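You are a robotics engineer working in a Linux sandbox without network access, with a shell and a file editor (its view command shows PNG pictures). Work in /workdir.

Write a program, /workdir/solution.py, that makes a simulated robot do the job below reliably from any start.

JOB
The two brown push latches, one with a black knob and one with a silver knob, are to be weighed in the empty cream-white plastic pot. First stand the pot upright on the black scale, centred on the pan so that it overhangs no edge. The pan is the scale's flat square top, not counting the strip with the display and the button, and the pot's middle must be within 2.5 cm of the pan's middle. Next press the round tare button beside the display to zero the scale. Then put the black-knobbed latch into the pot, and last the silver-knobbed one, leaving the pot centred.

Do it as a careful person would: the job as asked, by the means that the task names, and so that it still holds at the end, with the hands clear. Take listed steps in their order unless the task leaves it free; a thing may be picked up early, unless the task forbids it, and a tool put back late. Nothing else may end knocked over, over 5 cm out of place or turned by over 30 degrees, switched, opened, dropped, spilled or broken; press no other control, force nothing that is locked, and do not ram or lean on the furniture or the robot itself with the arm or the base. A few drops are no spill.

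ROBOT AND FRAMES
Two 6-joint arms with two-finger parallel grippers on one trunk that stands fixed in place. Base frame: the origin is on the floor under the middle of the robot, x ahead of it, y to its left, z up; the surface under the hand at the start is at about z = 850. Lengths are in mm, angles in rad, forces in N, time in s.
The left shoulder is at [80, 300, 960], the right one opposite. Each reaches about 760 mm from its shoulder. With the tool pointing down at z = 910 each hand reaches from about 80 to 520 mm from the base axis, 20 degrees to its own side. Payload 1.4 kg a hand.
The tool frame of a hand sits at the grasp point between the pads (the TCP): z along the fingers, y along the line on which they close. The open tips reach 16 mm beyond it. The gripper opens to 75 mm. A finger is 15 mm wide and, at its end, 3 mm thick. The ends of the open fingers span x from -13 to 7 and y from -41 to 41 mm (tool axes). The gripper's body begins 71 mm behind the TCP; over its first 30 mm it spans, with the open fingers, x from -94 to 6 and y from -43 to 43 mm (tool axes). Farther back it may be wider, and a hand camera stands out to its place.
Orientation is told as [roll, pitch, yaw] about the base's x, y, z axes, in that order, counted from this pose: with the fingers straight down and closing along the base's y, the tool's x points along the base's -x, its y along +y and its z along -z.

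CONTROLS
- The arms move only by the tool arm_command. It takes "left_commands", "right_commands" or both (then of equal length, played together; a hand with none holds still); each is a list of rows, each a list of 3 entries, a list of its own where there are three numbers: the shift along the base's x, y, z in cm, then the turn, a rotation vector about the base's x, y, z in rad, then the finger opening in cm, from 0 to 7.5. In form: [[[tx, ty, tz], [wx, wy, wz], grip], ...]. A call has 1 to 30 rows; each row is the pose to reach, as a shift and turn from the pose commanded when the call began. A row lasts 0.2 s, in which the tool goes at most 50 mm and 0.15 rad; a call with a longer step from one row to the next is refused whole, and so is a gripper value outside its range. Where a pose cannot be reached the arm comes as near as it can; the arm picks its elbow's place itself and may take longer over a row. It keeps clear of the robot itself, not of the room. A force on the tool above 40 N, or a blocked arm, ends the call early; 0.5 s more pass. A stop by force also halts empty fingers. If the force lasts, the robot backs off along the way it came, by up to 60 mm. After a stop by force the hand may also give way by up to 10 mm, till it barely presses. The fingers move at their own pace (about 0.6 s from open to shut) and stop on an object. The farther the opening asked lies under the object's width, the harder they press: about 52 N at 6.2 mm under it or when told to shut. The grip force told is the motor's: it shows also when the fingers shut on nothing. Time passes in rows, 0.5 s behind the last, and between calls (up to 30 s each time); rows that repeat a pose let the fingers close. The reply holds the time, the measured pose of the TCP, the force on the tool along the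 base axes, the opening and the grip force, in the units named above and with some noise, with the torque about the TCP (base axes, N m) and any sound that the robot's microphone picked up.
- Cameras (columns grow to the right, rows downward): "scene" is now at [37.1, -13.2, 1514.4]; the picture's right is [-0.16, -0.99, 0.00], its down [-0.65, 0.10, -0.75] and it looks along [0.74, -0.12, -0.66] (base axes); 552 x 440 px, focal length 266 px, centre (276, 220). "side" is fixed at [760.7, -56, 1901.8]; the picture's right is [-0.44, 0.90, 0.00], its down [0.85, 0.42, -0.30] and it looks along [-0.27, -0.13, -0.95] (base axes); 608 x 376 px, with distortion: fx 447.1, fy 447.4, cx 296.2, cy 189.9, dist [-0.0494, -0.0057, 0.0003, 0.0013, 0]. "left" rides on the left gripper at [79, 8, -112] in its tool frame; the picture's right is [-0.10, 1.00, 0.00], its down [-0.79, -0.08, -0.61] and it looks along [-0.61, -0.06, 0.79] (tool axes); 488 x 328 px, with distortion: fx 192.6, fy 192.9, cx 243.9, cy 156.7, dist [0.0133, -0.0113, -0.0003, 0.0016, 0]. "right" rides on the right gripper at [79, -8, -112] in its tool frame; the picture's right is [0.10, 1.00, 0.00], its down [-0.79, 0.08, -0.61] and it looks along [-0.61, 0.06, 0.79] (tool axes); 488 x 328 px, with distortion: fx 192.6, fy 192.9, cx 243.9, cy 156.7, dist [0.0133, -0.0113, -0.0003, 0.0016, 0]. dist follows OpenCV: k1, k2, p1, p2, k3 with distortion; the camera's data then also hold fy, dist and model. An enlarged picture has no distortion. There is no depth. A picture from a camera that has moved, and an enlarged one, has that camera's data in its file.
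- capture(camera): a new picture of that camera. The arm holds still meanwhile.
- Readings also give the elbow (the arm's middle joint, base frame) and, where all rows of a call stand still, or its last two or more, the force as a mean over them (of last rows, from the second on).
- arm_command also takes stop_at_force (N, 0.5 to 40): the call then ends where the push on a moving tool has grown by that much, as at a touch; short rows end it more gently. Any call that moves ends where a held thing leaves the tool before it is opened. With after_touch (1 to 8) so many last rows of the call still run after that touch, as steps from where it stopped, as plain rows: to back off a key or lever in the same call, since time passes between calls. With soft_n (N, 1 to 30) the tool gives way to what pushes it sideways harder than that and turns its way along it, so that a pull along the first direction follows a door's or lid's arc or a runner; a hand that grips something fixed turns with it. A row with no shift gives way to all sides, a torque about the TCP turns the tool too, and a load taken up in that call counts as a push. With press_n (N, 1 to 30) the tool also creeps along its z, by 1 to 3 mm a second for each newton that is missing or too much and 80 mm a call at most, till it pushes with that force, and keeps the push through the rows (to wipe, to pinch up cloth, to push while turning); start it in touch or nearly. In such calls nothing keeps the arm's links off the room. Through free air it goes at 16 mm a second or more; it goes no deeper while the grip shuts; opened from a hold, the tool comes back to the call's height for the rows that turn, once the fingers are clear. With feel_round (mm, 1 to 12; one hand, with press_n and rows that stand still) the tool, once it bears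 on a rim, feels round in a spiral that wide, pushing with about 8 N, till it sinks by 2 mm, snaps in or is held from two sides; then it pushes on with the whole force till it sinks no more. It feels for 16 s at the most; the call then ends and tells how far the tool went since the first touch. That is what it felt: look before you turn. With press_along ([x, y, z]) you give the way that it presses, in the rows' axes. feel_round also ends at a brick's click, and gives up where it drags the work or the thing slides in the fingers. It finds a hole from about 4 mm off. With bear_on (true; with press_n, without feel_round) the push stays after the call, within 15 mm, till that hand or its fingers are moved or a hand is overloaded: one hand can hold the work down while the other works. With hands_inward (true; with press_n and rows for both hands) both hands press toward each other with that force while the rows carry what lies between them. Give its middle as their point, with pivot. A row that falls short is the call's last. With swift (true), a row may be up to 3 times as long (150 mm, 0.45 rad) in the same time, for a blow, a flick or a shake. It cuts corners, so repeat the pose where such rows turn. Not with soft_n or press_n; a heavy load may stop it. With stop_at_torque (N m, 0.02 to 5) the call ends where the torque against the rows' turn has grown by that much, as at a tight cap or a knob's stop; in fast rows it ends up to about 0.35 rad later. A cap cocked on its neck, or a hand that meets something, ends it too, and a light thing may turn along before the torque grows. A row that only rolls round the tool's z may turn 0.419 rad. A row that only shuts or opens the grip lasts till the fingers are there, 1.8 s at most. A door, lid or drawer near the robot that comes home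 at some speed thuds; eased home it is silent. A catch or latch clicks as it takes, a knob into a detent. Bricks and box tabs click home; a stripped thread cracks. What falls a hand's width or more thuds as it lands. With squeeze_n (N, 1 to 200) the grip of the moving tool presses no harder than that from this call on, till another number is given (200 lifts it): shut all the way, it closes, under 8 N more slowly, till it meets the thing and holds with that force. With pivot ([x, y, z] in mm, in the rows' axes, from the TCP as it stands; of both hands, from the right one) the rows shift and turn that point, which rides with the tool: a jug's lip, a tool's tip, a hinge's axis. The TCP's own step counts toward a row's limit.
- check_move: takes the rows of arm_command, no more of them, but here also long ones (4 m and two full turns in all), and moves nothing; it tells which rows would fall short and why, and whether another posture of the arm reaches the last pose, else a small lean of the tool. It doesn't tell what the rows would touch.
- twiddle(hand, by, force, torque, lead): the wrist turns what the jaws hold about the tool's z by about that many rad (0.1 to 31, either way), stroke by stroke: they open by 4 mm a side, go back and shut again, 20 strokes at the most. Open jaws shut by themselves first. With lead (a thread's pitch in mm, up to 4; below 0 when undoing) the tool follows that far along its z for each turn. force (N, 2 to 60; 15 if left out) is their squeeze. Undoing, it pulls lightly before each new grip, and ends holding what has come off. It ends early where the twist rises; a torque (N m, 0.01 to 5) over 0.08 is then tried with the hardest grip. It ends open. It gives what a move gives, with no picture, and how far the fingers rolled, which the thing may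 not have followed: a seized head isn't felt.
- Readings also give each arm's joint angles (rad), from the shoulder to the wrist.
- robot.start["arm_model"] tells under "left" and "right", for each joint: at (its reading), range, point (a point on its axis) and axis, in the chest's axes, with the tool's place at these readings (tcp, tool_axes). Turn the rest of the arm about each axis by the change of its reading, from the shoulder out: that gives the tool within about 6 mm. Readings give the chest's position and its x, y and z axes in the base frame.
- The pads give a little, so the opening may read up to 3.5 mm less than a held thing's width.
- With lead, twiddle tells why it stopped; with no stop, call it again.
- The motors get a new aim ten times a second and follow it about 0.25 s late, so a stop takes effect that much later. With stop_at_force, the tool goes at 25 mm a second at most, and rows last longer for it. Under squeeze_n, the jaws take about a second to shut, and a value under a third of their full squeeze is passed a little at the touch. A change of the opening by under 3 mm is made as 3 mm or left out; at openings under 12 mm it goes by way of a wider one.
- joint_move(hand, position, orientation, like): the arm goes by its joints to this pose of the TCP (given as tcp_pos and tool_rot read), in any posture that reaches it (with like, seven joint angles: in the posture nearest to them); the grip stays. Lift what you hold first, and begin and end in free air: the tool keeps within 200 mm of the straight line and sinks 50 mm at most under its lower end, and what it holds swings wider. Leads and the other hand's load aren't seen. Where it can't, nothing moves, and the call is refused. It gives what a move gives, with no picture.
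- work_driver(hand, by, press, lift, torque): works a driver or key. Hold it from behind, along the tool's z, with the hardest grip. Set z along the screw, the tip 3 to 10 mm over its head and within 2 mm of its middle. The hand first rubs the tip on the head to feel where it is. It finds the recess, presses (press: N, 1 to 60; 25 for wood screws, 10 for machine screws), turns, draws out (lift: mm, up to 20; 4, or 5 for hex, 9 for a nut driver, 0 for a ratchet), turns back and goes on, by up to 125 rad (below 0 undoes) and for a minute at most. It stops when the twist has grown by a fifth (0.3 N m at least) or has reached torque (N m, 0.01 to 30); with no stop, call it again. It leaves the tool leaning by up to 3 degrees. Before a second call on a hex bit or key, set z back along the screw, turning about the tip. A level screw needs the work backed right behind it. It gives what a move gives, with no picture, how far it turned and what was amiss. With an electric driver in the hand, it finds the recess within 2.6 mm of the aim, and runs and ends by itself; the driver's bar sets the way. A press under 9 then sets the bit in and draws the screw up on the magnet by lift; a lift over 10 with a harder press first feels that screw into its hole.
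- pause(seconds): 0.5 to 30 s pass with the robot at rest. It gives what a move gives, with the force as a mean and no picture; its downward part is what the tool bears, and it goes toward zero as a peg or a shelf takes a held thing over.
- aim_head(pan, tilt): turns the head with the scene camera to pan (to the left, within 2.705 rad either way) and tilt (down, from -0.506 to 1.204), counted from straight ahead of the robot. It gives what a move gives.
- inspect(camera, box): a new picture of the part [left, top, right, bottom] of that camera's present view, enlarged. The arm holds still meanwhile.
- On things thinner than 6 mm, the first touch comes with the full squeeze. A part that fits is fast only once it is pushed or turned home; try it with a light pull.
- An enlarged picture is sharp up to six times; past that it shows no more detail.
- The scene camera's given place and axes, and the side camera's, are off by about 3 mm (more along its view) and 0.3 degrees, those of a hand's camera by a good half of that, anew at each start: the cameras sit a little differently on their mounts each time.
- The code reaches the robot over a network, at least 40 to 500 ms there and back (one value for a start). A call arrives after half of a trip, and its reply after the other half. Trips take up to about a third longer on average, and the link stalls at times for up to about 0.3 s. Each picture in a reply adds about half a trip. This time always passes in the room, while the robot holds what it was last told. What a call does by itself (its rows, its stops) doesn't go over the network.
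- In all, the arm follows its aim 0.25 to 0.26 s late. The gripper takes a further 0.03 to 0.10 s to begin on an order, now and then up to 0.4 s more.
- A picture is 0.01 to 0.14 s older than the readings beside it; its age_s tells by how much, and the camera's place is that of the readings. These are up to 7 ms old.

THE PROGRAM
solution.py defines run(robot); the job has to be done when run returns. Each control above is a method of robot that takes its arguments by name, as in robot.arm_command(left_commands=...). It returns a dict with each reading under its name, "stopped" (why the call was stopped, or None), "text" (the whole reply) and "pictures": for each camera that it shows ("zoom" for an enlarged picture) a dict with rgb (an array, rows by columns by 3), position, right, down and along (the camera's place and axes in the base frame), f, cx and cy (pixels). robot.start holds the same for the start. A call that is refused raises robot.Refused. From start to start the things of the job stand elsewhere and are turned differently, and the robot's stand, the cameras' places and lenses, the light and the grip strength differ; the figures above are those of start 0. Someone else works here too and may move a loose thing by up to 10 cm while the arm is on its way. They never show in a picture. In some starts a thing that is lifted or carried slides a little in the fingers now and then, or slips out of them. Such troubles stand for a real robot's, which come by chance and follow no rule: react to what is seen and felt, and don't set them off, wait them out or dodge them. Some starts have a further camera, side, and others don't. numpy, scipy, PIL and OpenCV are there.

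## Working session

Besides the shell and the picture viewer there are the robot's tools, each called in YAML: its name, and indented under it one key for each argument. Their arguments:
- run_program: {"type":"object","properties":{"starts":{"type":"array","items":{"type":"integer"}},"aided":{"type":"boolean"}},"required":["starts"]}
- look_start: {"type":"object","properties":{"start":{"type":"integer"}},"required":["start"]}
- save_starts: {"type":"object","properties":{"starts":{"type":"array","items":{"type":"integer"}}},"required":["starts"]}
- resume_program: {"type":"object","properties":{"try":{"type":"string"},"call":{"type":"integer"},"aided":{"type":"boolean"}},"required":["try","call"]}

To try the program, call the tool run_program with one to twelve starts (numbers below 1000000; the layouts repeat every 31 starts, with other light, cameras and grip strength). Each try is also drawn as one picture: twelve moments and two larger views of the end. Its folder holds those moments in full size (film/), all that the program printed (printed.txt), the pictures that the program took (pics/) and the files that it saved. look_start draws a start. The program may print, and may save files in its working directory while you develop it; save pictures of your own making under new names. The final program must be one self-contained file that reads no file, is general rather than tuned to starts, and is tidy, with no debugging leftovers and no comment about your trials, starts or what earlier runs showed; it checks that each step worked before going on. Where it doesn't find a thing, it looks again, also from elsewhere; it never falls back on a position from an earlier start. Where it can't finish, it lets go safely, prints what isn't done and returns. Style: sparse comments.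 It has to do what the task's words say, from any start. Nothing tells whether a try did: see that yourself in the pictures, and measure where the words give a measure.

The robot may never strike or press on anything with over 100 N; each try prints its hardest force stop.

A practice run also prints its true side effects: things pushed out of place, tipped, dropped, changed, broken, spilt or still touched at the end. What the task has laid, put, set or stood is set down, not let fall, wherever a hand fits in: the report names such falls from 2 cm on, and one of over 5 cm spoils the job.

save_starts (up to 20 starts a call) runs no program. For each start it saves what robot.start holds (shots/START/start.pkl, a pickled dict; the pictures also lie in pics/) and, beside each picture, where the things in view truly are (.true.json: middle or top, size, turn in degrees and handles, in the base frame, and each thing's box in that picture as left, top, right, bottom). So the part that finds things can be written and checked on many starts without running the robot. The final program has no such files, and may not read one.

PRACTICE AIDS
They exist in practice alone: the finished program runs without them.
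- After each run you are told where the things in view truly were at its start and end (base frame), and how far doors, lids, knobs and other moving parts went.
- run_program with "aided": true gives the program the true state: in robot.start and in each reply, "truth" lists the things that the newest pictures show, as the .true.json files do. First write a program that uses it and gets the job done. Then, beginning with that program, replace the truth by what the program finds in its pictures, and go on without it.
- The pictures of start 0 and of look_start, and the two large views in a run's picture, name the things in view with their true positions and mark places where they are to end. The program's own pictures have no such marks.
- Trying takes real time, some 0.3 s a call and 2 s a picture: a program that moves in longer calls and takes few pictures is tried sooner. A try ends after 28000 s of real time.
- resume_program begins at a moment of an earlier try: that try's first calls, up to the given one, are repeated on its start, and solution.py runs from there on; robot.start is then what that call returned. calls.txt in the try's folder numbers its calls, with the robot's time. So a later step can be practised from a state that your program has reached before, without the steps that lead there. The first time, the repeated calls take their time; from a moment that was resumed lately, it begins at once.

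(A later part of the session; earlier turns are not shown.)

View /workdir/v/a.png

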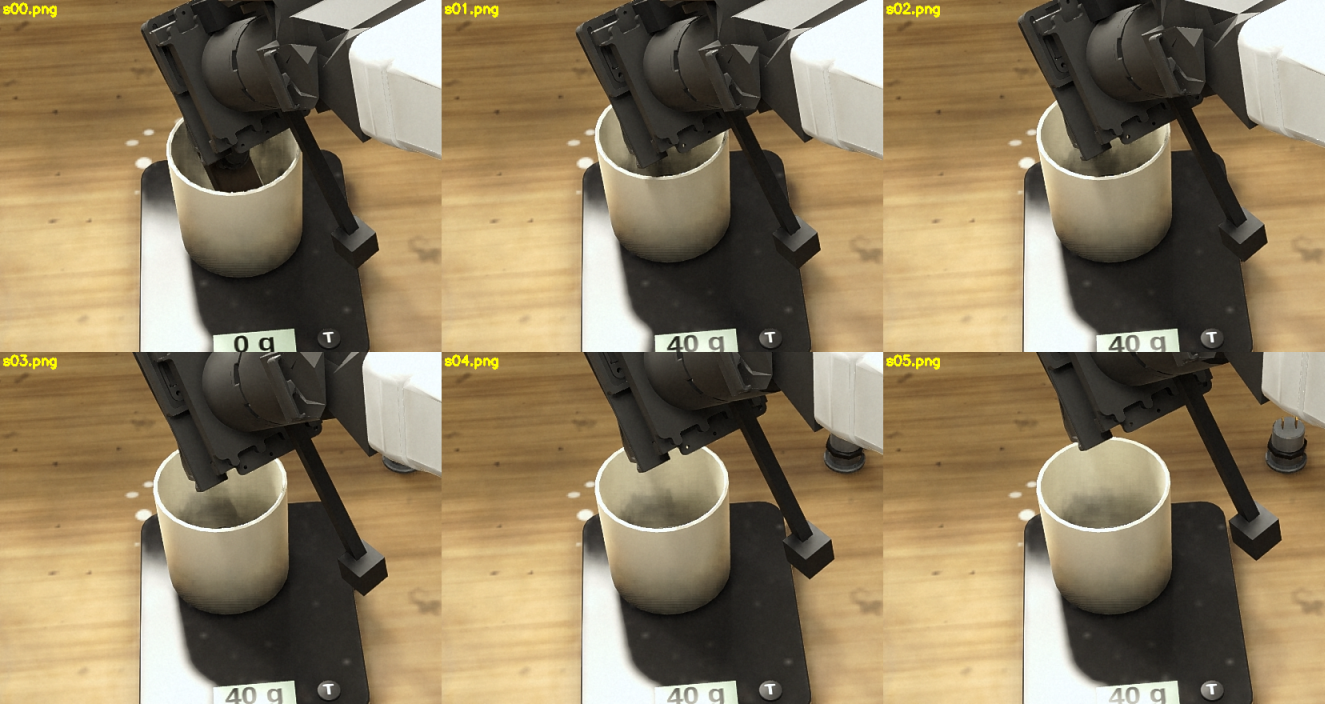

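```bash
cd /workdir && ls && wc -l src/*.py
```

```text
build.py
dev.py
geo.py
ins0.py
kin.py
mont.py
nt.sh
pics
reg0.py
reg1.py
reg2.py
rep.py
runs
shots
solution.py
src
src_010
src_old007
start0
summ.py
t1.py
t10.py
t11.py
t2.py
t3.py
t4.py
t5.py
t6.py
t7.py
t8.py
t9.py
tplan.py
tv.py
v
   59 src/dbg.py
  138 src/p1_head.py
  462 src/p2_vision.py
  244 src/p3_arm.py
  497 src/p4_job.py
 1400 total
```

```bash
cd /workdir && cat src/p1_head.py src/p3_arm.py
```

```text
"""Weigh two push latches in a pot: pot on the scale, tare, black knob in, silver knob in.

The head camera maps the bench and finds the things. A hand finds its own true pose by
matching its camera against that map. Lengths are in mm, angles in rad.
"""
import itertools
from collections import namedtuple

import cv2
import numpy as np
from scipy import ndimage
from scipy.linalg import block_diag
from scipy.optimize import least_squares
from scipy.spatial.transform import Rotation

BENCH_Z = 850.0
PAN_Z = BENCH_Z + 18
POT_R, POT_INNER_R, POT_H, POT_FLOOR = 49.0, 46.0, 100.0, 5.0
# Places on the scale, from the middle of its foot; its x points away from the display.
SCALE_HALF = np.array([109.6, 84.6])
PAN = np.array([18.0, 0.0, 18.0])
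BUTTON = np.array([-86.0, -55.0, 21.0])
DISPLAY = np.array([-86.0, 0.0, 18.0])
X, Y, Z = np.eye(3)
FINGERS_DOWN = np.diag([-1.0, 1.0, -1.0])
FULL_OPENING, STRAIGHTEST_ELBOW, LOOKOUT_Z = 75.0, 0.5, 1060.0
NO_LOAD = np.zeros((0, 3))
TIP_CLEARANCE, WALL_CLEARANCE, RELEASE_WIDENING, CLUTTER_H = 2.5, 5.5, 8, 55


class Setback(Exception):
    """An attempt has not worked."""


class Stopped(Setback):
    """A move has ended early."""


class Unseen(Setback):
    """A thing was not found."""


# ---------------------------------------------------------------- geometry

def turn(vector):
    return cv2.Rodrigues(np.asarray(vector, float))[0]


def turn_vector(matrix):
    return Rotation.from_matrix(matrix).as_rotvec()


def norm(v):
    return np.linalg.norm(v, axis=-1)


class Pose:
    def __init__(self, p=(0, 0, 0), R=np.eye(3)):
        self.p, self.R = np.array(p, float), R

    def __call__(self, points):
        return np.asarray(points) @ self.R.T + self.p

    def __matmul__(self, other):
        return Pose(self(other.p), self.R @ other.R)

    def inverse(self):
        return Pose(-self.p @ self.R, self.R.T)

    def shifted(self, shift):
        return Pose(self.p + shift, self.R)

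    def nudged(self, step):
        """Shifted by step[:3] and turned about its own origin by step[3:]."""
        return Pose(self.p + step[:3], turn(step[3:]) @ self.R)

    def step_to(self, other):
        return np.r_[other.p - self.p, turn_vector(other.R @ self.R.T)]


def circle(radius, z, count=24, centre=(0, 0)):
    a = np.arange(count) * 2 * np.pi / count
    return np.c_[centre[0] + radius * np.cos(a), centre[1] + radius * np.sin(a), np.full(count, z)]


def lattice(*axes):
    return np.array(list(itertools.product(*axes)), float)


def rounded_box(half, radius, z):
    arc = circle(radius, z, 16, half - radius)[:5]
    return np.concatenate([arc * signs for signs in lattice((-1, 1), (-1, 1), (1,))])


def chamfered_box(half, chamfer):
    return np.concatenate([lattice((-1, 1), (-1, 1), (-1, 1)) * (half - chamfer * (1 - axis)) for axis in (X, Y, Z)])


SCALE_TOP = rounded_box(SCALE_HALF, 21, 17.5)
POT_SOLID = np.r_[circle(43.3, 0, 48), circle(48.3, 5, 48), circle(POT_R, POT_H, 48)]
# The latch's origin is the middle of its body; x points to the bolt and z to the knob.
BODY_HALF = np.array([31.0, 17.0, 7.3])
KNOB, KNOB_R = np.array([-8.0, 0.0, 15.0]), 12.5
LATCH_SOLIDS = {
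    'body': chamfered_box(BODY_HALF, 2.3),
    'knob': np.concatenate([circle(r, z, 16, KNOB) for r, z in ((KNOB_R, 7.3), (KNOB_R, 21.7), (9, 25.7))]),
    'bolt': lattice((31, 40), (-7, 7), (-4.4, 3)),
}
LATCH_POINTS = np.concatenate([*LATCH_SOLIDS.values(), lattice(np.linspace(-20, 20, 5), (-17, 17), (-6, 6))])
# How a latch can lie: upright, on either side, on its knob, propped on its knob, on its end.
LATCH_RESTS = [turn(v) for v in (0 * X, X * np.pi / 2, -X * np.pi / 2, X * np.pi, Y * -np.pi / 2)]
LATCH_RESTS += [turn(v) @ turn(X * np.pi) for v in (Y * 0.5, X * 0.95, X * -0.95)]

# A finger in the tool frame: z, the x of its slanted edge, its thickness.
FINGER = np.array([[-70, -94, 23.5], [-54, -92, 22.6], [-49, -75, 21.8], [-42, -60, 19.6],
                   [-33, -47, 16.2], [-18, -33, 10.3], [-3, -20, 6.2], [16, -6, 2.8]])
FINGER_BACK, FINGER_TIP = 7.0, 16.0
PAD, PRESSING_CORNER = np.array([-2.0, 0.0, 9.0]), np.array([5.0, 0.0, FINGER_TIP])
HOUSING = np.r_[lattice(np.linspace(-96, 8, 5), np.linspace(-45, 45, 5), (-71, -103)),
                circle(30, -140, 8, (-44, 0)), circle(35, -190, 8, (-44, 0)),
                lattice(np.linspace(0, 70, 5), (-10, 10), (-119,)),
                lattice((74, 90, 106), (-22, 0, 22), (-108, -141))]


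def finger_slices(opening, spacing):
    """Points of the fingers, by finger and by cross-section."""
    z = np.arange(FINGER_TIP, -71, -spacing)
    slant, thick = (np.interp(z, FINGER[:, 0], FINGER[:, k]) for k in (1, 2))
    return np.array([[np.c_[slant + share * (FINGER_BACK - slant), side * (opening / 2 + out * thick), z]
                      for share in (0, 0.25, 0.5, 0.75, 1) for out in (0, 1)] for side in (-1, 1)]).swapaxes(1, 2)


def finger_points(opening, spacing=3.0):
    return finger_slices(opening, spacing).reshape(-1, 3)


def hand_points(opening, spacing=3.0):
    return np.r_[finger_points(opening, spacing), HOUSING]


# ---------------------------------------------------------------- the arms

def tool_axes(heading, pitch, roll=0.0):
    """Fingers down, leant by pitch toward the heading, then rolled."""
    return turn(Z * heading) @ turn(-Y * pitch) @ turn(Z * roll) @ FINGERS_DOWN


def read_pose(reply, name):
    return Pose(reply[name + '_tcp_pos'], Rotation.from_euler('xyz', reply[name + '_tool_rot']).as_matrix() @ FINGERS_DOWN)


Posture = namedtuple('Posture', 'p R jacobian joints')


class Chain:
    """An arm's kinematics, with a running estimate of how the true hand differs from the readings."""
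    # Spread of: joint offsets, sag of the three lifting joints, offsets in the tool's and the base's axes.
    ERROR_SPREAD = np.r_[[0.01] * 3, [0.04] * 3, [0.008] * 3, [2] * 3, [0.004] * 3, [5] * 3, [0.005] * 3]
    LOCAL_SPREAD = np.r_[[1.5] * 3, [0.008] * 3]

    def __init__(self, start, name):
        model = {key: np.array(value, float) for key, value in start['arm_model'][name].items()}
        chest = Pose(start['chest position'], np.array(start['chest axes']).T)
        self.used = norm(model['axis']) > 0.5
        self.at, self.points = model['at'][self.used], chest(model['point'][self.used])
        self.axes = model['axis'][self.used] @ chest.R.T / norm(model['axis'][self.used])[:, None]
        self.low, self.high = model['range'][self.used].T
        self.tool = chest @ Pose(model['tcp'], Rotation.from_matrix(model['tool_axes'].T).as_matrix())
        self.fixes, self.weights, self.local = [], np.zeros(len(self.ERROR_SPREAD)), None

    def read(self, q):
        """The postures that the readings would tell at these rows of joint angles."""
        R, shift, joints, axes = np.tile(np.eye(3), (len(q), 1, 1)), 0, [], []
        for point, axis, angle in zip(self.points, self.axes, (q - self.at).T):
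            joints.append(R @ point + shift)
            axes.append(R @ axis)
            R = R @ Rotation.from_rotvec(np.outer(angle, axis)).as_matrix()
            shift = joints[-1] - R @ point
        p, joints, axes = R @ self.tool.p + shift, np.array(joints), np.array(axes)
        jacobian = np.concatenate([np.cross(axes, p - joints), axes], -1).transpose(1, 2, 0)
        return Posture(p, R @ self.tool.R, jacobian, joints.swapaxes(0, 1))

    @staticmethod
    def error_basis(posture):
        lever = posture.jacobian[:, 2:3, 1:4] / 400
        in_tool = np.zeros_like(posture.jacobian)
        in_tool[:, :3, :3] = in_tool[:, 3:, 3:] = posture.R
        return np.concatenate([posture.jacobian, posture.jacobian[..., 1:4] * lever, in_tool,
                               np.broadcast_to(np.eye(6), in_tool.shape)], -1)

    def likeness(self, q):
        return np.exp(-(norm(q[:, None] - [fix[0] for fix in self.fixes]) / 0.6) ** 2)

    def true(self, q):
        posture = self.read(q)
        if not self.fixes:
            return posture
        error = self.error_basis(posture) @ self.weights + self.likeness(q) @ self.local
        return posture._replace(p=posture.p + error[:, :3], R=Rotation.from_rotvec(error[:, 3:]).as_matrix() @ posture.R)

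    def learn(self, q, true_pose, covariance):
        """Takes in one measured hand pose; the newest counts most."""
        self.fixes.append((q, self.pose(q, self.read).step_to(true_pose), covariance))
        angles, errors, noise = (np.array(column) for column in zip(*self.fixes))
        basis = self.error_basis(self.read(angles)).reshape(-1, len(self.weights))
        age = np.diag([0.5] * (len(angles) - 1) + [0.05])
        spread = ((basis * self.ERROR_SPREAD ** 2) @ basis.T + block_diag(*noise)
                  + np.kron(self.likeness(angles) + age, np.diag(self.LOCAL_SPREAD ** 2)))
        pull = np.linalg.solve(spread, errors.ravel())
        self.weights = self.ERROR_SPREAD ** 2 * (pull @ basis)
        self.local = pull.reshape(-1, 6) * self.LOCAL_SPREAD ** 2

    def pose(self, q, model=None):
        posture = (model or self.true)(q[None])
        return Pose(posture.p[0], posture.R[0])

    def solve(self, poses, firmness=200.0):
        """Joint angles for each true pose, and by how much they miss; firmness weighs the turn."""
        p, R = np.array([pose.p for pose in poses]), np.array([pose.R for pose in poses])
        q = np.tile([0, 0.6, 1.4, 0.6, np.pi / 2, 0], (len(p), 1))
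        q[:, 0] = np.arctan2(*(p - self.points[0]).T[1::-1])
        low, high = self.low + 0.04, self.high - 0.04
        low[2] = STRAIGHTEST_ELBOW
        weight = np.r_[1, 1, 1, [firmness] * 3]
        for _ in range(16):
            posture = self.true(q)
            miss = np.c_[p - posture.p, Rotation.from_matrix(R @ posture.R.swapaxes(1, 2)).as_rotvec()] * weight
            free = np.ones_like(q)
            for _ in range(2):
                slopes = (posture.jacobian * weight[:, None] * free[:, None]).swapaxes(1, 2)
                step = np.linalg.solve(slopes @ slopes.swapaxes(1, 2) + 20 * np.eye(6), slopes @ miss[..., None])[..., 0]
                free = free * ~(((q <= low) & (step < 0)) | ((q >= high) & (step > 0)))
            q = np.clip(q + step / np.maximum(np.abs(step).max(1, keepdims=True) / 0.5, 1), low, high)
        return q, norm(miss)

    def strain(self, poses):
        """How awkward each pose is; infinite where it is out of reach."""
        q, miss = self.solve(poses)
        room = np.minimum(q - self.low, self.high - q)
        cost = (40 * np.maximum(0.25 - room, 0) ** 2).sum(1) + 12 * np.maximum(0.9 - q[:, 2], 0) ** 2
        return np.where(miss < 1, cost + 0.5 * (q[:, 4] - np.pi / 2) ** 2 + 0.1 * q[:, 5] ** 2, np.inf)


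class Arm:
    """One arm and its hand. Poses are true ones, in the frame of the bench's map."""

    def __init__(self, robot, name):
        self.robot, self.name, self.chain = robot, name, Chain(robot.start, name)
        self.mount = read_pose(robot.start, name).inverse() @ camera_pose(robot.start['pictures'][name])
        self.grip, self.load, self.clicked = FULL_OPENING, NO_LOAD, False
        self.note(robot.start)
        side = 1 if name == 'left' else -1
        self.home = Pose([200, side * 560, LOOKOUT_Z], tool_axes(side * 1.0, 0.4))

    def note(self, reply):
        self.opening, self.stopped = reply[self.name + '_opening'], reply.get('stopped')
        self.q = np.array(reply[self.name + '_joint angles'])[self.chain.used]
        self.clicked |= 'click' in str(reply.get('heard'))

    @property
    def pose(self):
        return self.chain.pose(self.q)

    @property
    def holding(self):
        return self.grip == 0 and self.opening > 1.2

    def heading(self, place):
        return np.arctan2(*(place - self.chain.points[0])[1::-1])

    def angles(self, pose, firmness=60):
        return self.chain.solve([pose], firmness)[0][0]

    def send(self, steps, **options):
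        rows = [[(step[:3] / 10).tolist(), step[3:].tolist(), self.grip / 10] for step in steps]
        try:
            self.note(self.robot.arm_command(**{self.name + '_commands': rows}, **options))
        except self.robot.Refused as refusal:
            raise Setback(f'a move was refused: {refusal}')
        if self.stopped:
            raise Stopped(f'the {self.name} arm was stopped: {self.stopped}')

    def follow(self, q, pace, **options):
        """Goes through the rows of joint angles, by pace mm a row at most."""
        posture = self.chain.read(np.r_[self.q[None], q])
        poses = [Pose(p, R) for p, R in zip(posture.p, posture.R)]
        aims = [poses[0]]
        for before, after in zip(poses, poses[1:]):
            step = before.step_to(after)
            count = int(max(norm(step[:3]) / pace, norm(step[3:]) / min(0.12, pace / 200))) + 1
            aims += [before.nudged(step * k / count) for k in range(1, count + 1)]
        for k in range(0, len(aims) - 1, 28):
            steps = [aims[k].step_to(aim) for aim in aims[k + 1:k + 29]]
            self.send(steps + steps[-1:], **options)

    def swing(self, pose):
        """Goes there by the joints."""
        self.follow(np.linspace(self.q, self.angles(pose), 14)[1:], 40)

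    def go(self, pose, pace=12, **options):
        """Goes there in a straight line."""
        self.follow(self.angles(pose)[None], pace, **options)

    def rise(self, pose):
        """The soft joints fall short after a change of direction, so this takes a second go."""
        self.go(pose)
        if self.pose.p[2] < pose.p[2] - 5:
            self.go(pose)

    def lower(self, pose, **options):
        """Comes down in stages, so that the joints' slack is taken up from one side."""
        aim = self.chain.pose(self.angles(pose))
        for height in (14, 5, 0, 0):
            left = self.pose.p - aim.p
            if left[2] > height + 1 or (height == 0 and norm(left[:2]) > 1.5):
                self.go(aim.shifted(Z * min(height, left[2])), 8, **options)

    def withdraw(self):
        """Goes straight up until the hand and its load are higher than anything on the bench."""
        short = PAN_Z + POT_H + 20 - self.body(self.q[None])[..., 2].min()
        if short > 0:
            self.rise(self.pose.shifted(Z * short))

    def set_grip(self, opening, **options):
        self.grip = float(np.clip(opening, 0, FULL_OPENING))
        self.send([np.zeros(6)] * 3, **options)

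    def let_go(self, widening):
        self.load = NO_LOAD
        self.set_grip(self.opening + widening)

    def look(self, bench):
        """A picture from the hand, which also corrects the hand's pose where the bench's grain shows."""
        view = View(self.robot.capture(camera=self.name)['pictures'][self.name], self.pose @ self.mount)
        for finger in finger_slices(self.opening, 9):
            for piece in zip(finger, finger[1:]):
                view.hide(self.pose(np.concatenate(piece)))
        fix = bench.locate(view, self.pose)
        if fix:
            self.chain.learn(self.q, self.pose.nudged(fix[0]), fix[1])
            view.pose = self.pose @ self.mount
        return view

    def lookout(self, heading, distance):
        """A pose high over the bench for looking at what lies at that distance from the shoulder."""
        place = self.chain.points[0] + turn(Z * heading) @ X * np.clip(distance - 90, 260, 430)
        return Pose([place[0], place[1], LOOKOUT_Z], tool_axes(heading, 0.25))

    def body(self, q):
        """Points of the hand, its load and the forearm at each row of joint angles."""
        posture = self.chain.true(q)
        hand = np.r_[hand_points(self.opening, 9), self.load] @ posture.R.swapaxes(1, 2) + posture.p[:, None]
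        share = np.linspace(0, 1, 8)[:, None]
        forearm = posture.joints[:, 2:3] * share + posture.joints[:, 3:4] * (1 - share) - 38 * Z
        return np.concatenate([hand, forearm], 1)

    def travel(self, goal, room, level=False):
        """Goes to a pose by the shortest way that keeps clear of everything in the room.

        A level way runs in straight lines and slowly, for a load that has to stay upright.
        """
        start, lifts = self.pose, (0, 20, 45, 80, 120, 170)
        ups, downs = ([pose.shifted(Z * lift) for lift in lifts] for pose in (start, goal))
        climbs, descents = (self.chain.solve(poses, 60)[0] for poses in (ups, downs))

        def way(up, down):
            across = np.linspace(climbs[up], descents[down], 16)
            if level:
                span = ups[up].step_to(downs[down])
                across = self.chain.solve([ups[up].nudged(span * s) for s in np.linspace(0, 1, 16)], 60)[0]
            return [leg for leg in (climbs[1:up + 1], across[1:], descents[:down][::-1]) if len(leg)]

        def cost(legs):
            q = np.concatenate([self.q[None], *legs])
            gaps, places = room.clearance(self.body(q)).min(1), self.chain.true(q).p
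            wanted = np.minimum(gaps[0] + 0.3 * norm(places - places[0]), gaps[-1] + 0.3 * norm(places - places[-1]))
            lack = np.minimum(wanted - 1, 12 if level else 22) - gaps
            return 200 * max(lack.max(), 0) + norm(np.diff(places, axis=0)).sum() + 40 * len(legs)

        for leg in min((way(*choice) for choice in itertools.product(range(len(lifts)), repeat=2)), key=cost):
            for part in np.array_split(leg, 1 + level * len(leg) // 6):
                self.follow(part, 20 if len(self.load) else 40)
```

```bash
cd /workdir && cat src/p2_vision.py
```

```text
# ---------------------------------------------------------------- pictures

def blur(image, sigma):
    return cv2.GaussianBlur(image, (0, 0), sigma)


def soft_step(value, width):
    return 0.5 + 0.5 * np.tanh(value / width)


def disc(radius):
    return cv2.getStructuringElement(cv2.MORPH_ELLIPSE, (2 * radius + 1, 2 * radius + 1))


def lookup(image, uv):
    u, v = np.moveaxis(np.float32(uv).reshape(len(uv), -1, 2), -1, 0)
    values = cv2.remap(image, u, v, cv2.INTER_LINEAR, borderMode=cv2.BORDER_REPLICATE)
    return values.reshape(uv.shape[:-1] + image.shape[2:])


def best_match(scores):
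    row, column = np.unravel_index(scores.argmax(), scores.shape)
    return scores[row, column], row, column


def peaks(scores, spacing, least):
    """Rows and columns of the local maxima, the highest first."""
    places = np.argwhere((scores == cv2.dilate(scores, disc(spacing))) & (scores > least))
    return sorted(places, key=lambda place: -scores[tuple(place)])


def camera_pose(picture):
    axes = np.column_stack([picture['right'], picture['down'], picture['along']])
    return Pose(picture['position'], Rotation.from_matrix(axes).as_matrix())


class View:
    """A picture without lens distortion, and the pose of its camera."""

    def __init__(self, picture, pose=None):
        self.pose = pose or camera_pose(picture)
        self.f, self.centre = picture['f'], np.array([picture['cx'], picture['cy']])
        rgb = np.ascontiguousarray(picture['rgb'])
        if picture.get('dist') is not None:
            lens, plain = (np.array([[self.f, 0, self.centre[0]], [0, fy, self.centre[1]], [0, 0, 1]])
                           for fy in (picture['fy'], self.f))
            rgb = cv2.undistort(rgb, lens, np.asarray(picture['dist'], float), None, plain)
        self.rgb = rgb.astype(np.float32) + 6
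        self.size = np.array(rgb.shape[1::-1])
        self.usable = np.pad(np.ones(self.size[::-1] - 6, np.float32), 3)

    def project(self, points, pose=None):
        local = (pose or self.pose).inverse()(points)
        return self.centre + self.f * local[..., :2] / np.maximum(local[..., 2:], 1.0)

    def rays(self, uv):
        return np.concatenate([(uv - self.centre) / self.f, np.ones_like(uv[..., :1])], -1) @ self.pose.R.T

    def on_level(self, uv, z):
        rays = self.rays(np.asarray(uv, float))
        return self.pose.p + rays * (z - self.pose.p[2]) / np.minimum(rays[..., 2:], -1e-3)

    def within(self, uv):
        return lookup(self.usable, uv) > 0.5

    def hide(self, solid):
        """Leaves out the part of the picture that a convex solid covers."""
        hull = cv2.convexHull(np.int32(self.project(solid)))
        cv2.fillConvexPoly(self.usable, hull, 0)
        cv2.polylines(self.usable, [hull], True, 0, 7)

    def pixels_per_mm(self, point):
        return self.f / max(self.pose.inverse()(point)[2], 20.0)

    def flatten(self, plane, half, step=1.0):
        """The picture laid onto a plane's x (rows) and y (columns), and where it has content."""
        x, y = np.meshgrid(*(np.arange(-h, h + step / 2, step) for h in half), indexing='ij')
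        uv = self.project(plane(np.stack([x, y, 0 * x], -1)))
        return lookup(self.rgb, uv), self.within(uv)


def wood_colour(rgb, valid=True):
    r, g, b = np.moveaxis(rgb, -1, 0)
    likely = valid & (r > 1.35 * b) & (r < 3 * b) & (r > 1.1 * g) & (r < 1.55 * g) & (r > 70)
    return np.median(rgb[likely] if likely.sum() > 200 else rgb.reshape(-1, 3), axis=0)


def shades(rgb, wood):
    """How much lighter and how much greyer than the wood each pixel is."""
    ratio = np.log(blur(rgb, 0.8) / wood)
    return ratio.mean(-1), ratio[..., 2] + 2 * ratio[..., 1] - 3 * ratio[..., 0]


# ---------------------------------------------------------------- fitting shapes to edges

def outline(view, pose, solid, spacing, sign=0):
    """Samples of a convex solid's outline: its own points, outward image normals, contrast sign."""
    uv = view.project(pose(solid))
    order = cv2.convexHull(uv.astype(np.float32), returnPoints=False).ravel()
    order = np.r_[order, order[0]]
    sides = np.diff(uv[order], axis=0)
    run = np.r_[0, np.cumsum(norm(sides))]
    at = np.arange(0.5, run[-1], spacing * view.pixels_per_mm(pose.p))
    side = np.searchsorted(run, at) - 1
    points = np.column_stack([np.interp(at, run, solid[order, k]) for k in range(3)])
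    normals = sides[side][:, ::-1] * (1, -1) / norm(sides[side])[:, None]
    return np.c_[points, normals, np.full(len(at), sign)]


def covered(view, pose, solid, points):
    hull = cv2.convexHull(view.project(pose(solid)).astype(np.float32))
    return np.array([cv2.pointPolygonTest(hull, tuple(map(float, uv)), True) > -1.5
                     for uv in view.project(points)], bool)


def fit_edges(view, edges, pose, freedom, reaches, contrast=0.04):
    """Moves a shape onto the picture's edges. Gives its pose and the share of edges that were met."""
    freedom = np.maximum(freedom, 1e-6)
    start, step = pose, np.zeros(6)
    scale = view.pixels_per_mm(pose.p)
    image = blur(view.rgb, max(0.6, 0.35 * scale))
    tolerance = max(0.8 * scale, 0.8)
    for reach in reaches:
        samples = edges(view, pose)
        samples = samples[view.within(view.project(pose(samples[:, :3])))]
        if len(samples) < 12:
            return pose, 0.0
        points, normals, signs = samples[:, :3], samples[:, 3:5], samples[:, 5:]
        uv = view.project(pose(points))
        span = max(reach * scale, 2.5)
        offsets = np.arange(-span, span + 0.25, 0.5)
        probe = uv[:, None] + normals[:, None] * offsets[:, None]
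        gap = normals[:, None] * max(0.6 * scale, 0.8)
        inner, outer = lookup(image, probe - gap), lookup(image, probe + gap)
        change = (inner - outer) / (inner + outer).mean(1, keepdims=True) * 2
        light = change.mean(-1)
        tint = 1.5 * norm(change - light[..., None])
        strength = np.where(signs == 0, np.hypot(light, tint), np.maximum(signs * light, 0))
        peak = (strength * np.exp(-0.7 * (offsets / span) ** 2)).argmax(1)
        weights = strength ** 3 * (np.abs(offsets - offsets[peak][:, None]) <= tolerance) + 1e-12
        found = (uv * normals).sum(1) + (weights * offsets).sum(1) / weights.sum(1)
        seen = np.clip(strength[np.arange(len(peak)), peak] / contrast - 0.5, 0, 1)

        def misses(trial):
            return (view.project(start.nudged(trial)(points)) * normals).sum(1) - found

        step = least_squares(lambda s: np.r_[seen * misses(s) / max(span / 4, tolerance / 2), s / freedom],
                             step, x_scale=freedom, loss='cauchy', max_nfev=12).x
        pose = start.nudged(step)
    return pose, float(np.mean(seen * (np.abs(misses(step)) < tolerance)))


def track(view, edges, pose, freedom):
    """The best fit of a shape that is expected within some millimetres of the pose."""
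    shifts = [0 * X] + [7 * sign * axis for axis, free in zip((X, Y, Z), freedom) if free > 2 for sign in (1, -1)]
    fits = [fit_edges(view, edges, pose.shifted(shift), freedom, (6, 4, 3, 2, 1.5), 0.08) for shift in shifts]
    return max((fit for fit in fits if norm(fit[0].p - pose.p) < 16), key=lambda fit: fit[1], default=(pose, 0.0))


def lying(shift, yaw):
    return np.array([shift, shift, 0, 0, 0, yaw])


def scale_edges(view, pose):
    return outline(view, pose, SCALE_TOP, 5)


def pot_edges(view, pose):
    wall = outline(view, pose, POT_SOLID, 6)
    eye = pose.inverse()(view.pose.p) - POT_H * Z
    if eye[2] < 0.25 * norm(eye):
        return wall
    return np.r_[wall[wall[:, 2] < POT_H - 3],
                 outline(view, pose, circle(POT_R, POT_H, 48), 5, 1),
                 outline(view, pose, circle(POT_INNER_R, POT_H, 48), 5, -1)]


def latch_order(view, pose):
    """The latch's parts from the farthest to the nearest."""
    eye = pose.inverse()(view.pose.p)
    depth = {'body': 0, 'knob': eye[2] - BODY_HALF[2], 'bolt': eye[0] - BODY_HALF[0]}
    return sorted(depth, key=depth.get)


def latch_edges(view, pose):
    order, samples = latch_order(view, pose), []
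    for k, name in enumerate(order):
        part = outline(view, pose, LATCH_SOLIDS[name], 2)
        for nearer in order[k + 1:]:
            part = part[~covered(view, pose, LATCH_SOLIDS[nearer], pose(part[:, :3]))]
        samples.append(part)
    return np.concatenate(samples)


# ---------------------------------------------------------------- the things

def latch_stencil(view, pose, corner, shape):
    """Masks of the latch's body, knob and bolt, and of a margin round it."""
    labels = np.zeros(shape, np.uint8)
    for name in latch_order(view, pose):
        hull = cv2.convexHull(np.int32(16 * (view.project(pose(LATCH_SOLIDS[name])) - corner)))
        cv2.fillConvexPoly(labels, hull, 1 + list(LATCH_SOLIDS).index(name), shift=4)
    margin = cv2.dilate(labels, disc(max(2, round(4 * view.pixels_per_mm(pose.p))))) > 0
    return [labels == 1, labels == 2, labels == 3, margin & (labels == 0)]


Latch = namedtuple('Latch', 'pose score knob_light')


def fit_latch(view, guesses, search, freedom, wood=None):
    """The best of the guessed latch poses, each shifted in the picture by up to search, then refined."""
    light, grey = shades(view.rgb, wood_colour(view.rgb) if wood is None else wood)
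    brown = soft_step(-0.38 - light, 0.12) * soft_step(0.58 - grey, 0.15)
    metal = soft_step(grey - 0.5, 0.15)
    evidence = [2 * brown - 1, 1.4 * metal - 0.4 - 0.3 * brown, metal * soft_step(light + 0.3, 0.15) - brown, -brown]
    scale = view.pixels_per_mm(guesses[0].p)
    half, slack = int(48 * scale), int(search * scale)
    pad = half + slack + 1
    evidence = [np.pad(e.astype(np.float32), pad) for e in evidence]

    def match(pose, slack):
        centre = np.clip(view.project(pose.p).astype(int), 0, view.size - 1)
        masks = latch_stencil(view, pose, centre - half, (2 * half, 2 * half))
        (u0, v0), (u1, v1) = centre + pad - half - slack, centre + pad + half + slack
        scores = sum(cv2.matchTemplate(e[v0:v1, u0:u1], m.astype(np.float32), cv2.TM_CCORR)
                     for e, m in zip(evidence, masks))
        score, row, column = best_match(scores)
        area = sum(m.sum() for m in masks[:3])
        return score, area, view.project(pose.p) + (column - slack, row - slack)

    trials = []
    for pose in guesses:
        score, _, uv = match(pose, slack)
        if freedom[2] == 0:
            place = view.on_level(uv, pose.p[2])
        else:
            place = view.pose.p + view.rays(uv) * view.pose.inverse()(pose.p)[2]
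        trials.append((score, Pose(place, pose.R)))
    fits = []
    for _, pose in sorted(trials, key=lambda t: -t[0])[:4]:
        pose, met = fit_edges(view, latch_edges, pose, freedom, (4, 3, 2, 1.5))
        score, area, _ = match(pose, 0)
        knob = latch_stencil(view, pose, 0, light.shape)[1]
        knob_light = np.percentile(light[knob], 70) if knob.sum() > 60 * scale ** 2 else np.nan
        fits.append((score * (0.5 + met), Latch(pose, min(met + 0.1, score / max(area, 1)), knob_light)))
    return max(fits, key=lambda f: f[0])[1]


def resting_latch(place, floor, rest, yaw):
    R = turn(Z * yaw) @ rest
    return Pose([place[0], place[1], floor - (LATCH_POINTS @ R[2]).min()], R)


def find_latch(view, place, floor):
    """The latch near a place: upright if that explains the picture, else in whichever way it lies."""
    best = None
    for rests in (LATCH_RESTS[:1], LATCH_RESTS[1:]):
        guesses = [resting_latch(place, floor, rest, yaw) for rest in rests
                   for yaw in np.radians(np.arange(0, 360, 15))]
        fit = fit_latch(view, guesses, 22, lying(8, 0.2))
        if best is None or fit.score > best.score:
            best = fit
        if best.score > 0.45:
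            break
    return best


def rim_match(image, valid):
    """Score and place of the best thin bright ring of the pot's size, at 1 mm a pixel."""
    light = blur(np.log(image[..., 1] + image[..., 2]), 0.7)
    ridge = np.minimum(cv2.morphologyEx(light, cv2.MORPH_TOPHAT, disc(4)) / 0.08, 1) * valid
    radius = np.hypot(*np.mgrid[-56:57, -56:57])
    ring, inside = np.abs(radius - (POT_R + POT_INNER_R) / 2) < 1.3, (radius > 37) & (radius < 43)
    kernel = (ring / ring.sum() - inside / inside.sum()).astype(np.float32)
    return best_match(cv2.filter2D(ridge.astype(np.float32), -1, kernel))


def find_pot(view, place, floor):
    """The pot near a place: standing on the floor's level, else leaning on something."""
    leans = [[0 * Z], [lean * d for lean in (0.16, 0.32) for d in circle(1, 0, 8)]]
    best = (None, 0.0)
    for group, freedom in zip(leans, (lying(6, 0), [6, 6, 6, 0.1, 0.1, 0])):
        trials = []
        for lean in group:
            foot = floor if not lean.any() else BENCH_Z + POT_R * norm(lean)
            rim = Pose([place[0], place[1], foot + POT_H], turn(lean))
            score, row, column = rim_match(*view.flatten(rim, (110, 110)))
            trials.append((score, rim @ Pose([row - 110, column - 110, -POT_H])))
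        for _, pose in sorted(trials, key=lambda t: -t[0])[:3]:
            best = max(best, fit_edges(view, pot_edges, pose, freedom, (5, 3, 2, 1.5)), key=lambda f: f[1])
        if best[1] > 0.7:
            break
    return best


def facing_right_way(view, scale):
    """The scale's pose, turned by half a turn if the lettered button shows at the other end."""
    def lettering(pose):
        patch = np.log(view.flatten(pose @ Pose(BUTTON), (7, 7), 0.5)[0].mean(-1))
        return (np.percentile(patch, 95) - np.percentile(patch, 30)) * (2 + pose.R[0, 0])

    return max((scale, scale @ Pose(R=turn(Z * np.pi))), key=lettering)


def display_ink(view, scale):
    """The display's dark strokes, upright, from 0 to 1; None where they cannot be made out."""
    image, valid = view.flatten(scale @ Pose(DISPLAY, turn(Z * np.pi)), (10.5, 28), 0.35)
    light = blur(np.log(image.mean(-1)), 1.0)
    ink = cv2.morphologyEx(light, cv2.MORPH_BLACKHAT, disc(8))
    strongest = np.percentile(ink, 97)
    if not valid.all() or strongest < max(0.06, 5 * np.median(ink)):
        return None
    return np.minimum(ink / strongest, 1)


def ink_change(before, after):
    """How much two pictures of the display differ at most, from 0 to 1."""
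    _, row, column = best_match(cv2.matchTemplate(np.pad(after, 5), before, cv2.TM_CCORR))
    after = np.pad(after, 5)[row:row + before.shape[0], column:column + before.shape[1]]
    return np.abs(blur(after - before, 2)).max()


# ---------------------------------------------------------------- the bench

def grain(image, mask, fine, coarse):
    mask = mask.astype(np.float32)
    fine, coarse = (blur(image * mask, sigma) / (blur(mask, sigma) + 1e-3) for sigma in (fine, coarse))
    return (fine - coarse) * mask


def match_patches(first, second, usable, half, reach):
    """Where patches of the first image lie in the second, and how firmly in each direction."""
    second = np.pad(second, reach)
    sources, targets, firmness = [], [], []
    for v, u in itertools.product(*(range(half, n - half, 12) for n in first.shape)):
        patch = np.s_[v - half:v + half + 1, u - half:u + half + 1]
        if usable[patch].mean() < 0.75:
            continue
        around = second[v - half:v + half + 1 + 2 * reach, u - half:u + half + 1 + 2 * reach]
        scores = cv2.matchTemplate(around, first[patch], cv2.TM_CCOEFF_NORMED)
        score, j, i = best_match(scores)
        if score < 0.5 or min(i, j) == 0 or max(i, j) == 2 * reach:
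            continue
        s = scores[j - 1:j + 2, i - 1:i + 2].astype(float)
        cross = (s[0, 2] + s[2, 0] - s[0, 0] - s[2, 2]) / 4
        bend = np.array([[2 * score - s[1, 0] - s[1, 2], cross], [cross, 2 * score - s[0, 1] - s[2, 1]]])
        if np.linalg.eigvalsh(bend)[0] < 1e-3:
            continue
        fraction = np.linalg.solve(bend, [s[1, 2] - s[1, 0], s[2, 1] - s[0, 1]]) / 2
        if np.abs(fraction).max() < 1.5:
            sources.append((u, v))
            targets.append(fraction + (u + i - reach, v + j - reach))
            firmness.append(np.linalg.cholesky(bend / 0.1).T)
    return np.array(sources), np.array(targets), np.array(firmness)


class Bench:
    """The bench top seen from above, at 1 mm a pixel, pieced together from several views."""
    MIDDLE, HALF = np.array([590.0, -50.0, BENCH_Z]), np.array([350, 700])

    def __init__(self, views):
        self.views = views
        self.rgb, self.valid = self.layer(BENCH_Z)
        self.colour = wood_colour(self.rgb, self.valid)
        light, self.grey = shades(self.rgb, self.colour)
        plain = self.valid & (np.abs(self.grey) < 0.38) & (light > -0.7)
        around = cv2.resize(ndimage.median_filter(np.where(plain, light, 0)[::8, ::8], 19), light.shape[::-1])
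        self.light = light - around
        bare = (plain & (self.light > -0.35)).astype(np.uint8)
        self.bare = cv2.morphologyEx(bare, cv2.MORPH_CLOSE, disc(5))
        self.texture = np.log(self.rgb.mean(-1))
        parts = ndimage.label(cv2.morphologyEx(bare, cv2.MORPH_OPEN, disc(10)))[0]
        largest = parts == np.bincount(parts[parts > 0], minlength=2).argmax()
        hull = cv2.convexHull(np.int32(np.argwhere(largest)[:, ::-1]))
        self.top = cv2.fillConvexPoly(np.zeros_like(bare), hull, 1)

    def layer(self, z):
        rgb, valid = np.ones((*(2 * self.HALF + 1), 3), np.float32), False
        for view in self.views:
            image, inside = view.flatten(Pose([*self.MIDDLE[:2], z]), self.HALF)
            rgb[inside], valid = image[inside], valid | inside
        return rgb, valid

    def place(self, row, column, z=BENCH_Z):
        return np.r_[self.MIDDLE[:2] - self.HALF + (row, column), z]

    @classmethod
    def pixel(cls, points):
        return (points[..., :2] - cls.MIDDLE[:2] + cls.HALF)[..., ::-1]

    def pot_guess(self, floor):
        return self.place(*rim_match(*self.layer(floor + POT_H))[1:], floor)

    def scale_guesses(self):
        """Poses of the patches of the scale's size that are not wood, the likeliest first."""
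        rgb, valid = self.layer(PAN_Z - 4)
        other = np.where(valid, soft_step(shades(rgb, self.colour)[1] - 0.45, 0.15), 1)[::4, ::4]
        grid = 4 * np.moveaxis(np.mgrid[-42:43, -42:43], 0, -1)
        yaws, scores = np.radians(np.arange(-90, 90, 5)), []
        for yaw in yaws:
            beyond = (np.abs(grid @ turn(Z * yaw)[:2, :2]) - SCALE_HALF).max(-1)
            inside, round_it = (beyond < -3) & (beyond > -40), (beyond > 5) & (beyond < 24)
            scores.append(cv2.filter2D(np.float32(other), -1, inside / inside.sum() - round_it / round_it.sum()))
        return [Pose(self.place(4 * row, 4 * column), turn(Z * yaws[np.argmax(scores, 0)[row, column]]))
                for row, column in peaks(np.max(scores, 0), 15, 0.25)[:4]]

    def latch_guesses(self):
        """Middles of the brown patches of about a latch's size, the likeliest first."""
        brown = (self.valid & (self.light < -0.35) & (self.grey < 0.58) & (self.grey > -0.4)).astype(np.uint8)
        brown = cv2.morphologyEx(brown, cv2.MORPH_OPEN, disc(3)).astype(np.float32)
        amount = (blur(brown, 15) - blur(brown, 45)) * self.top
        return [self.place(*peak) for peak in peaks(amount, 25, 0.12)[:6]]

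    def clutter(self, solids):
        """Distance from the dark things on the bench other than these."""
        dark = np.uint8((self.light < -0.3) & (self.grey > 0.5)) & cv2.erode(self.top, disc(8))
        for solid in solids:
            uv = self.views[0].project(np.r_[solid, solid * (1, 1, 0) + BENCH_Z * Z])
            shadow = self.pixel(self.views[0].on_level(uv, BENCH_Z))
            cv2.fillConvexPoly(dark, cv2.convexHull(np.int32(shadow)), 0)
        return cv2.distanceTransform(1 - cv2.morphologyEx(dark, cv2.MORPH_OPEN, disc(6)), cv2.DIST_L2, 3)

    def locate(self, view, tool):
        """Matches a hand camera's picture with the wood's grain.

        Gives the step from the believed to the true tool pose and its covariance, or None.
        """
        mount = tool.inverse() @ view.pose
        light, grey = shades(view.rgb, wood_colour(view.rgb))
        wood = cv2.morphologyEx(np.uint8((np.abs(grey) < 0.4) & (light > -0.7)), cv2.MORPH_CLOSE, disc(3))
        wood, texture = cv2.erode(wood, disc(2)) > 0, np.log(view.rgb.mean(-1))
        bare = cv2.erode(self.bare, disc(3)).astype(np.float32)
        uv = np.stack(np.meshgrid(*map(np.arange, view.size)), -1)
        step, spread = np.zeros(6), np.array([20, 20, 20, 0.2, 0.2, 0.2])
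        for reach, half, fine, coarse in ((22, 22, 1.5, 6), (8, 18, 1.2, 5), (4, 14, 1, 4), (3, 14, 1, 4)):
            view.pose = tool.nudged(step) @ mount
            ground = view.on_level(uv, BENCH_Z)
            pixels = self.pixel(ground)
            known = (lookup(bare, pixels) > 0.9) & (norm(ground - view.pose.p) < 520)
            seen, mapped, firmness = match_patches(
                grain(texture, wood, fine, coarse), grain(lookup(self.texture, pixels), known, fine, coarse),
                wood & known, half, reach)
            if len(seen) < 12:
                break
            points = view.on_level(mapped, BENCH_Z)

            def misses(trial):
                off = view.project(points, tool.nudged(trial) @ mount) - seen
                return np.r_[np.einsum('nij,nj->ni', firmness, off).ravel(), trial / spread]

            for slack in (reach / 3, 0.5):
                fit = least_squares(misses, step, loss='cauchy', f_scale=slack, x_scale=spread, max_nfev=20)
                step = fit.x
        view.pose = tool @ mount
        if len(seen) < 25:
            return None
        agreeing = np.repeat(norm(fit.fun[:-6].reshape(-1, 2)) < 0.7, 2)
        if agreeing.mean() < 0.55 or agreeing.sum() < 44:
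            return None
        slopes = fit.jac[:-6][agreeing]
        return step, np.linalg.inv(slopes.T @ slopes / 4 + np.diag(spread ** -2.0))
```

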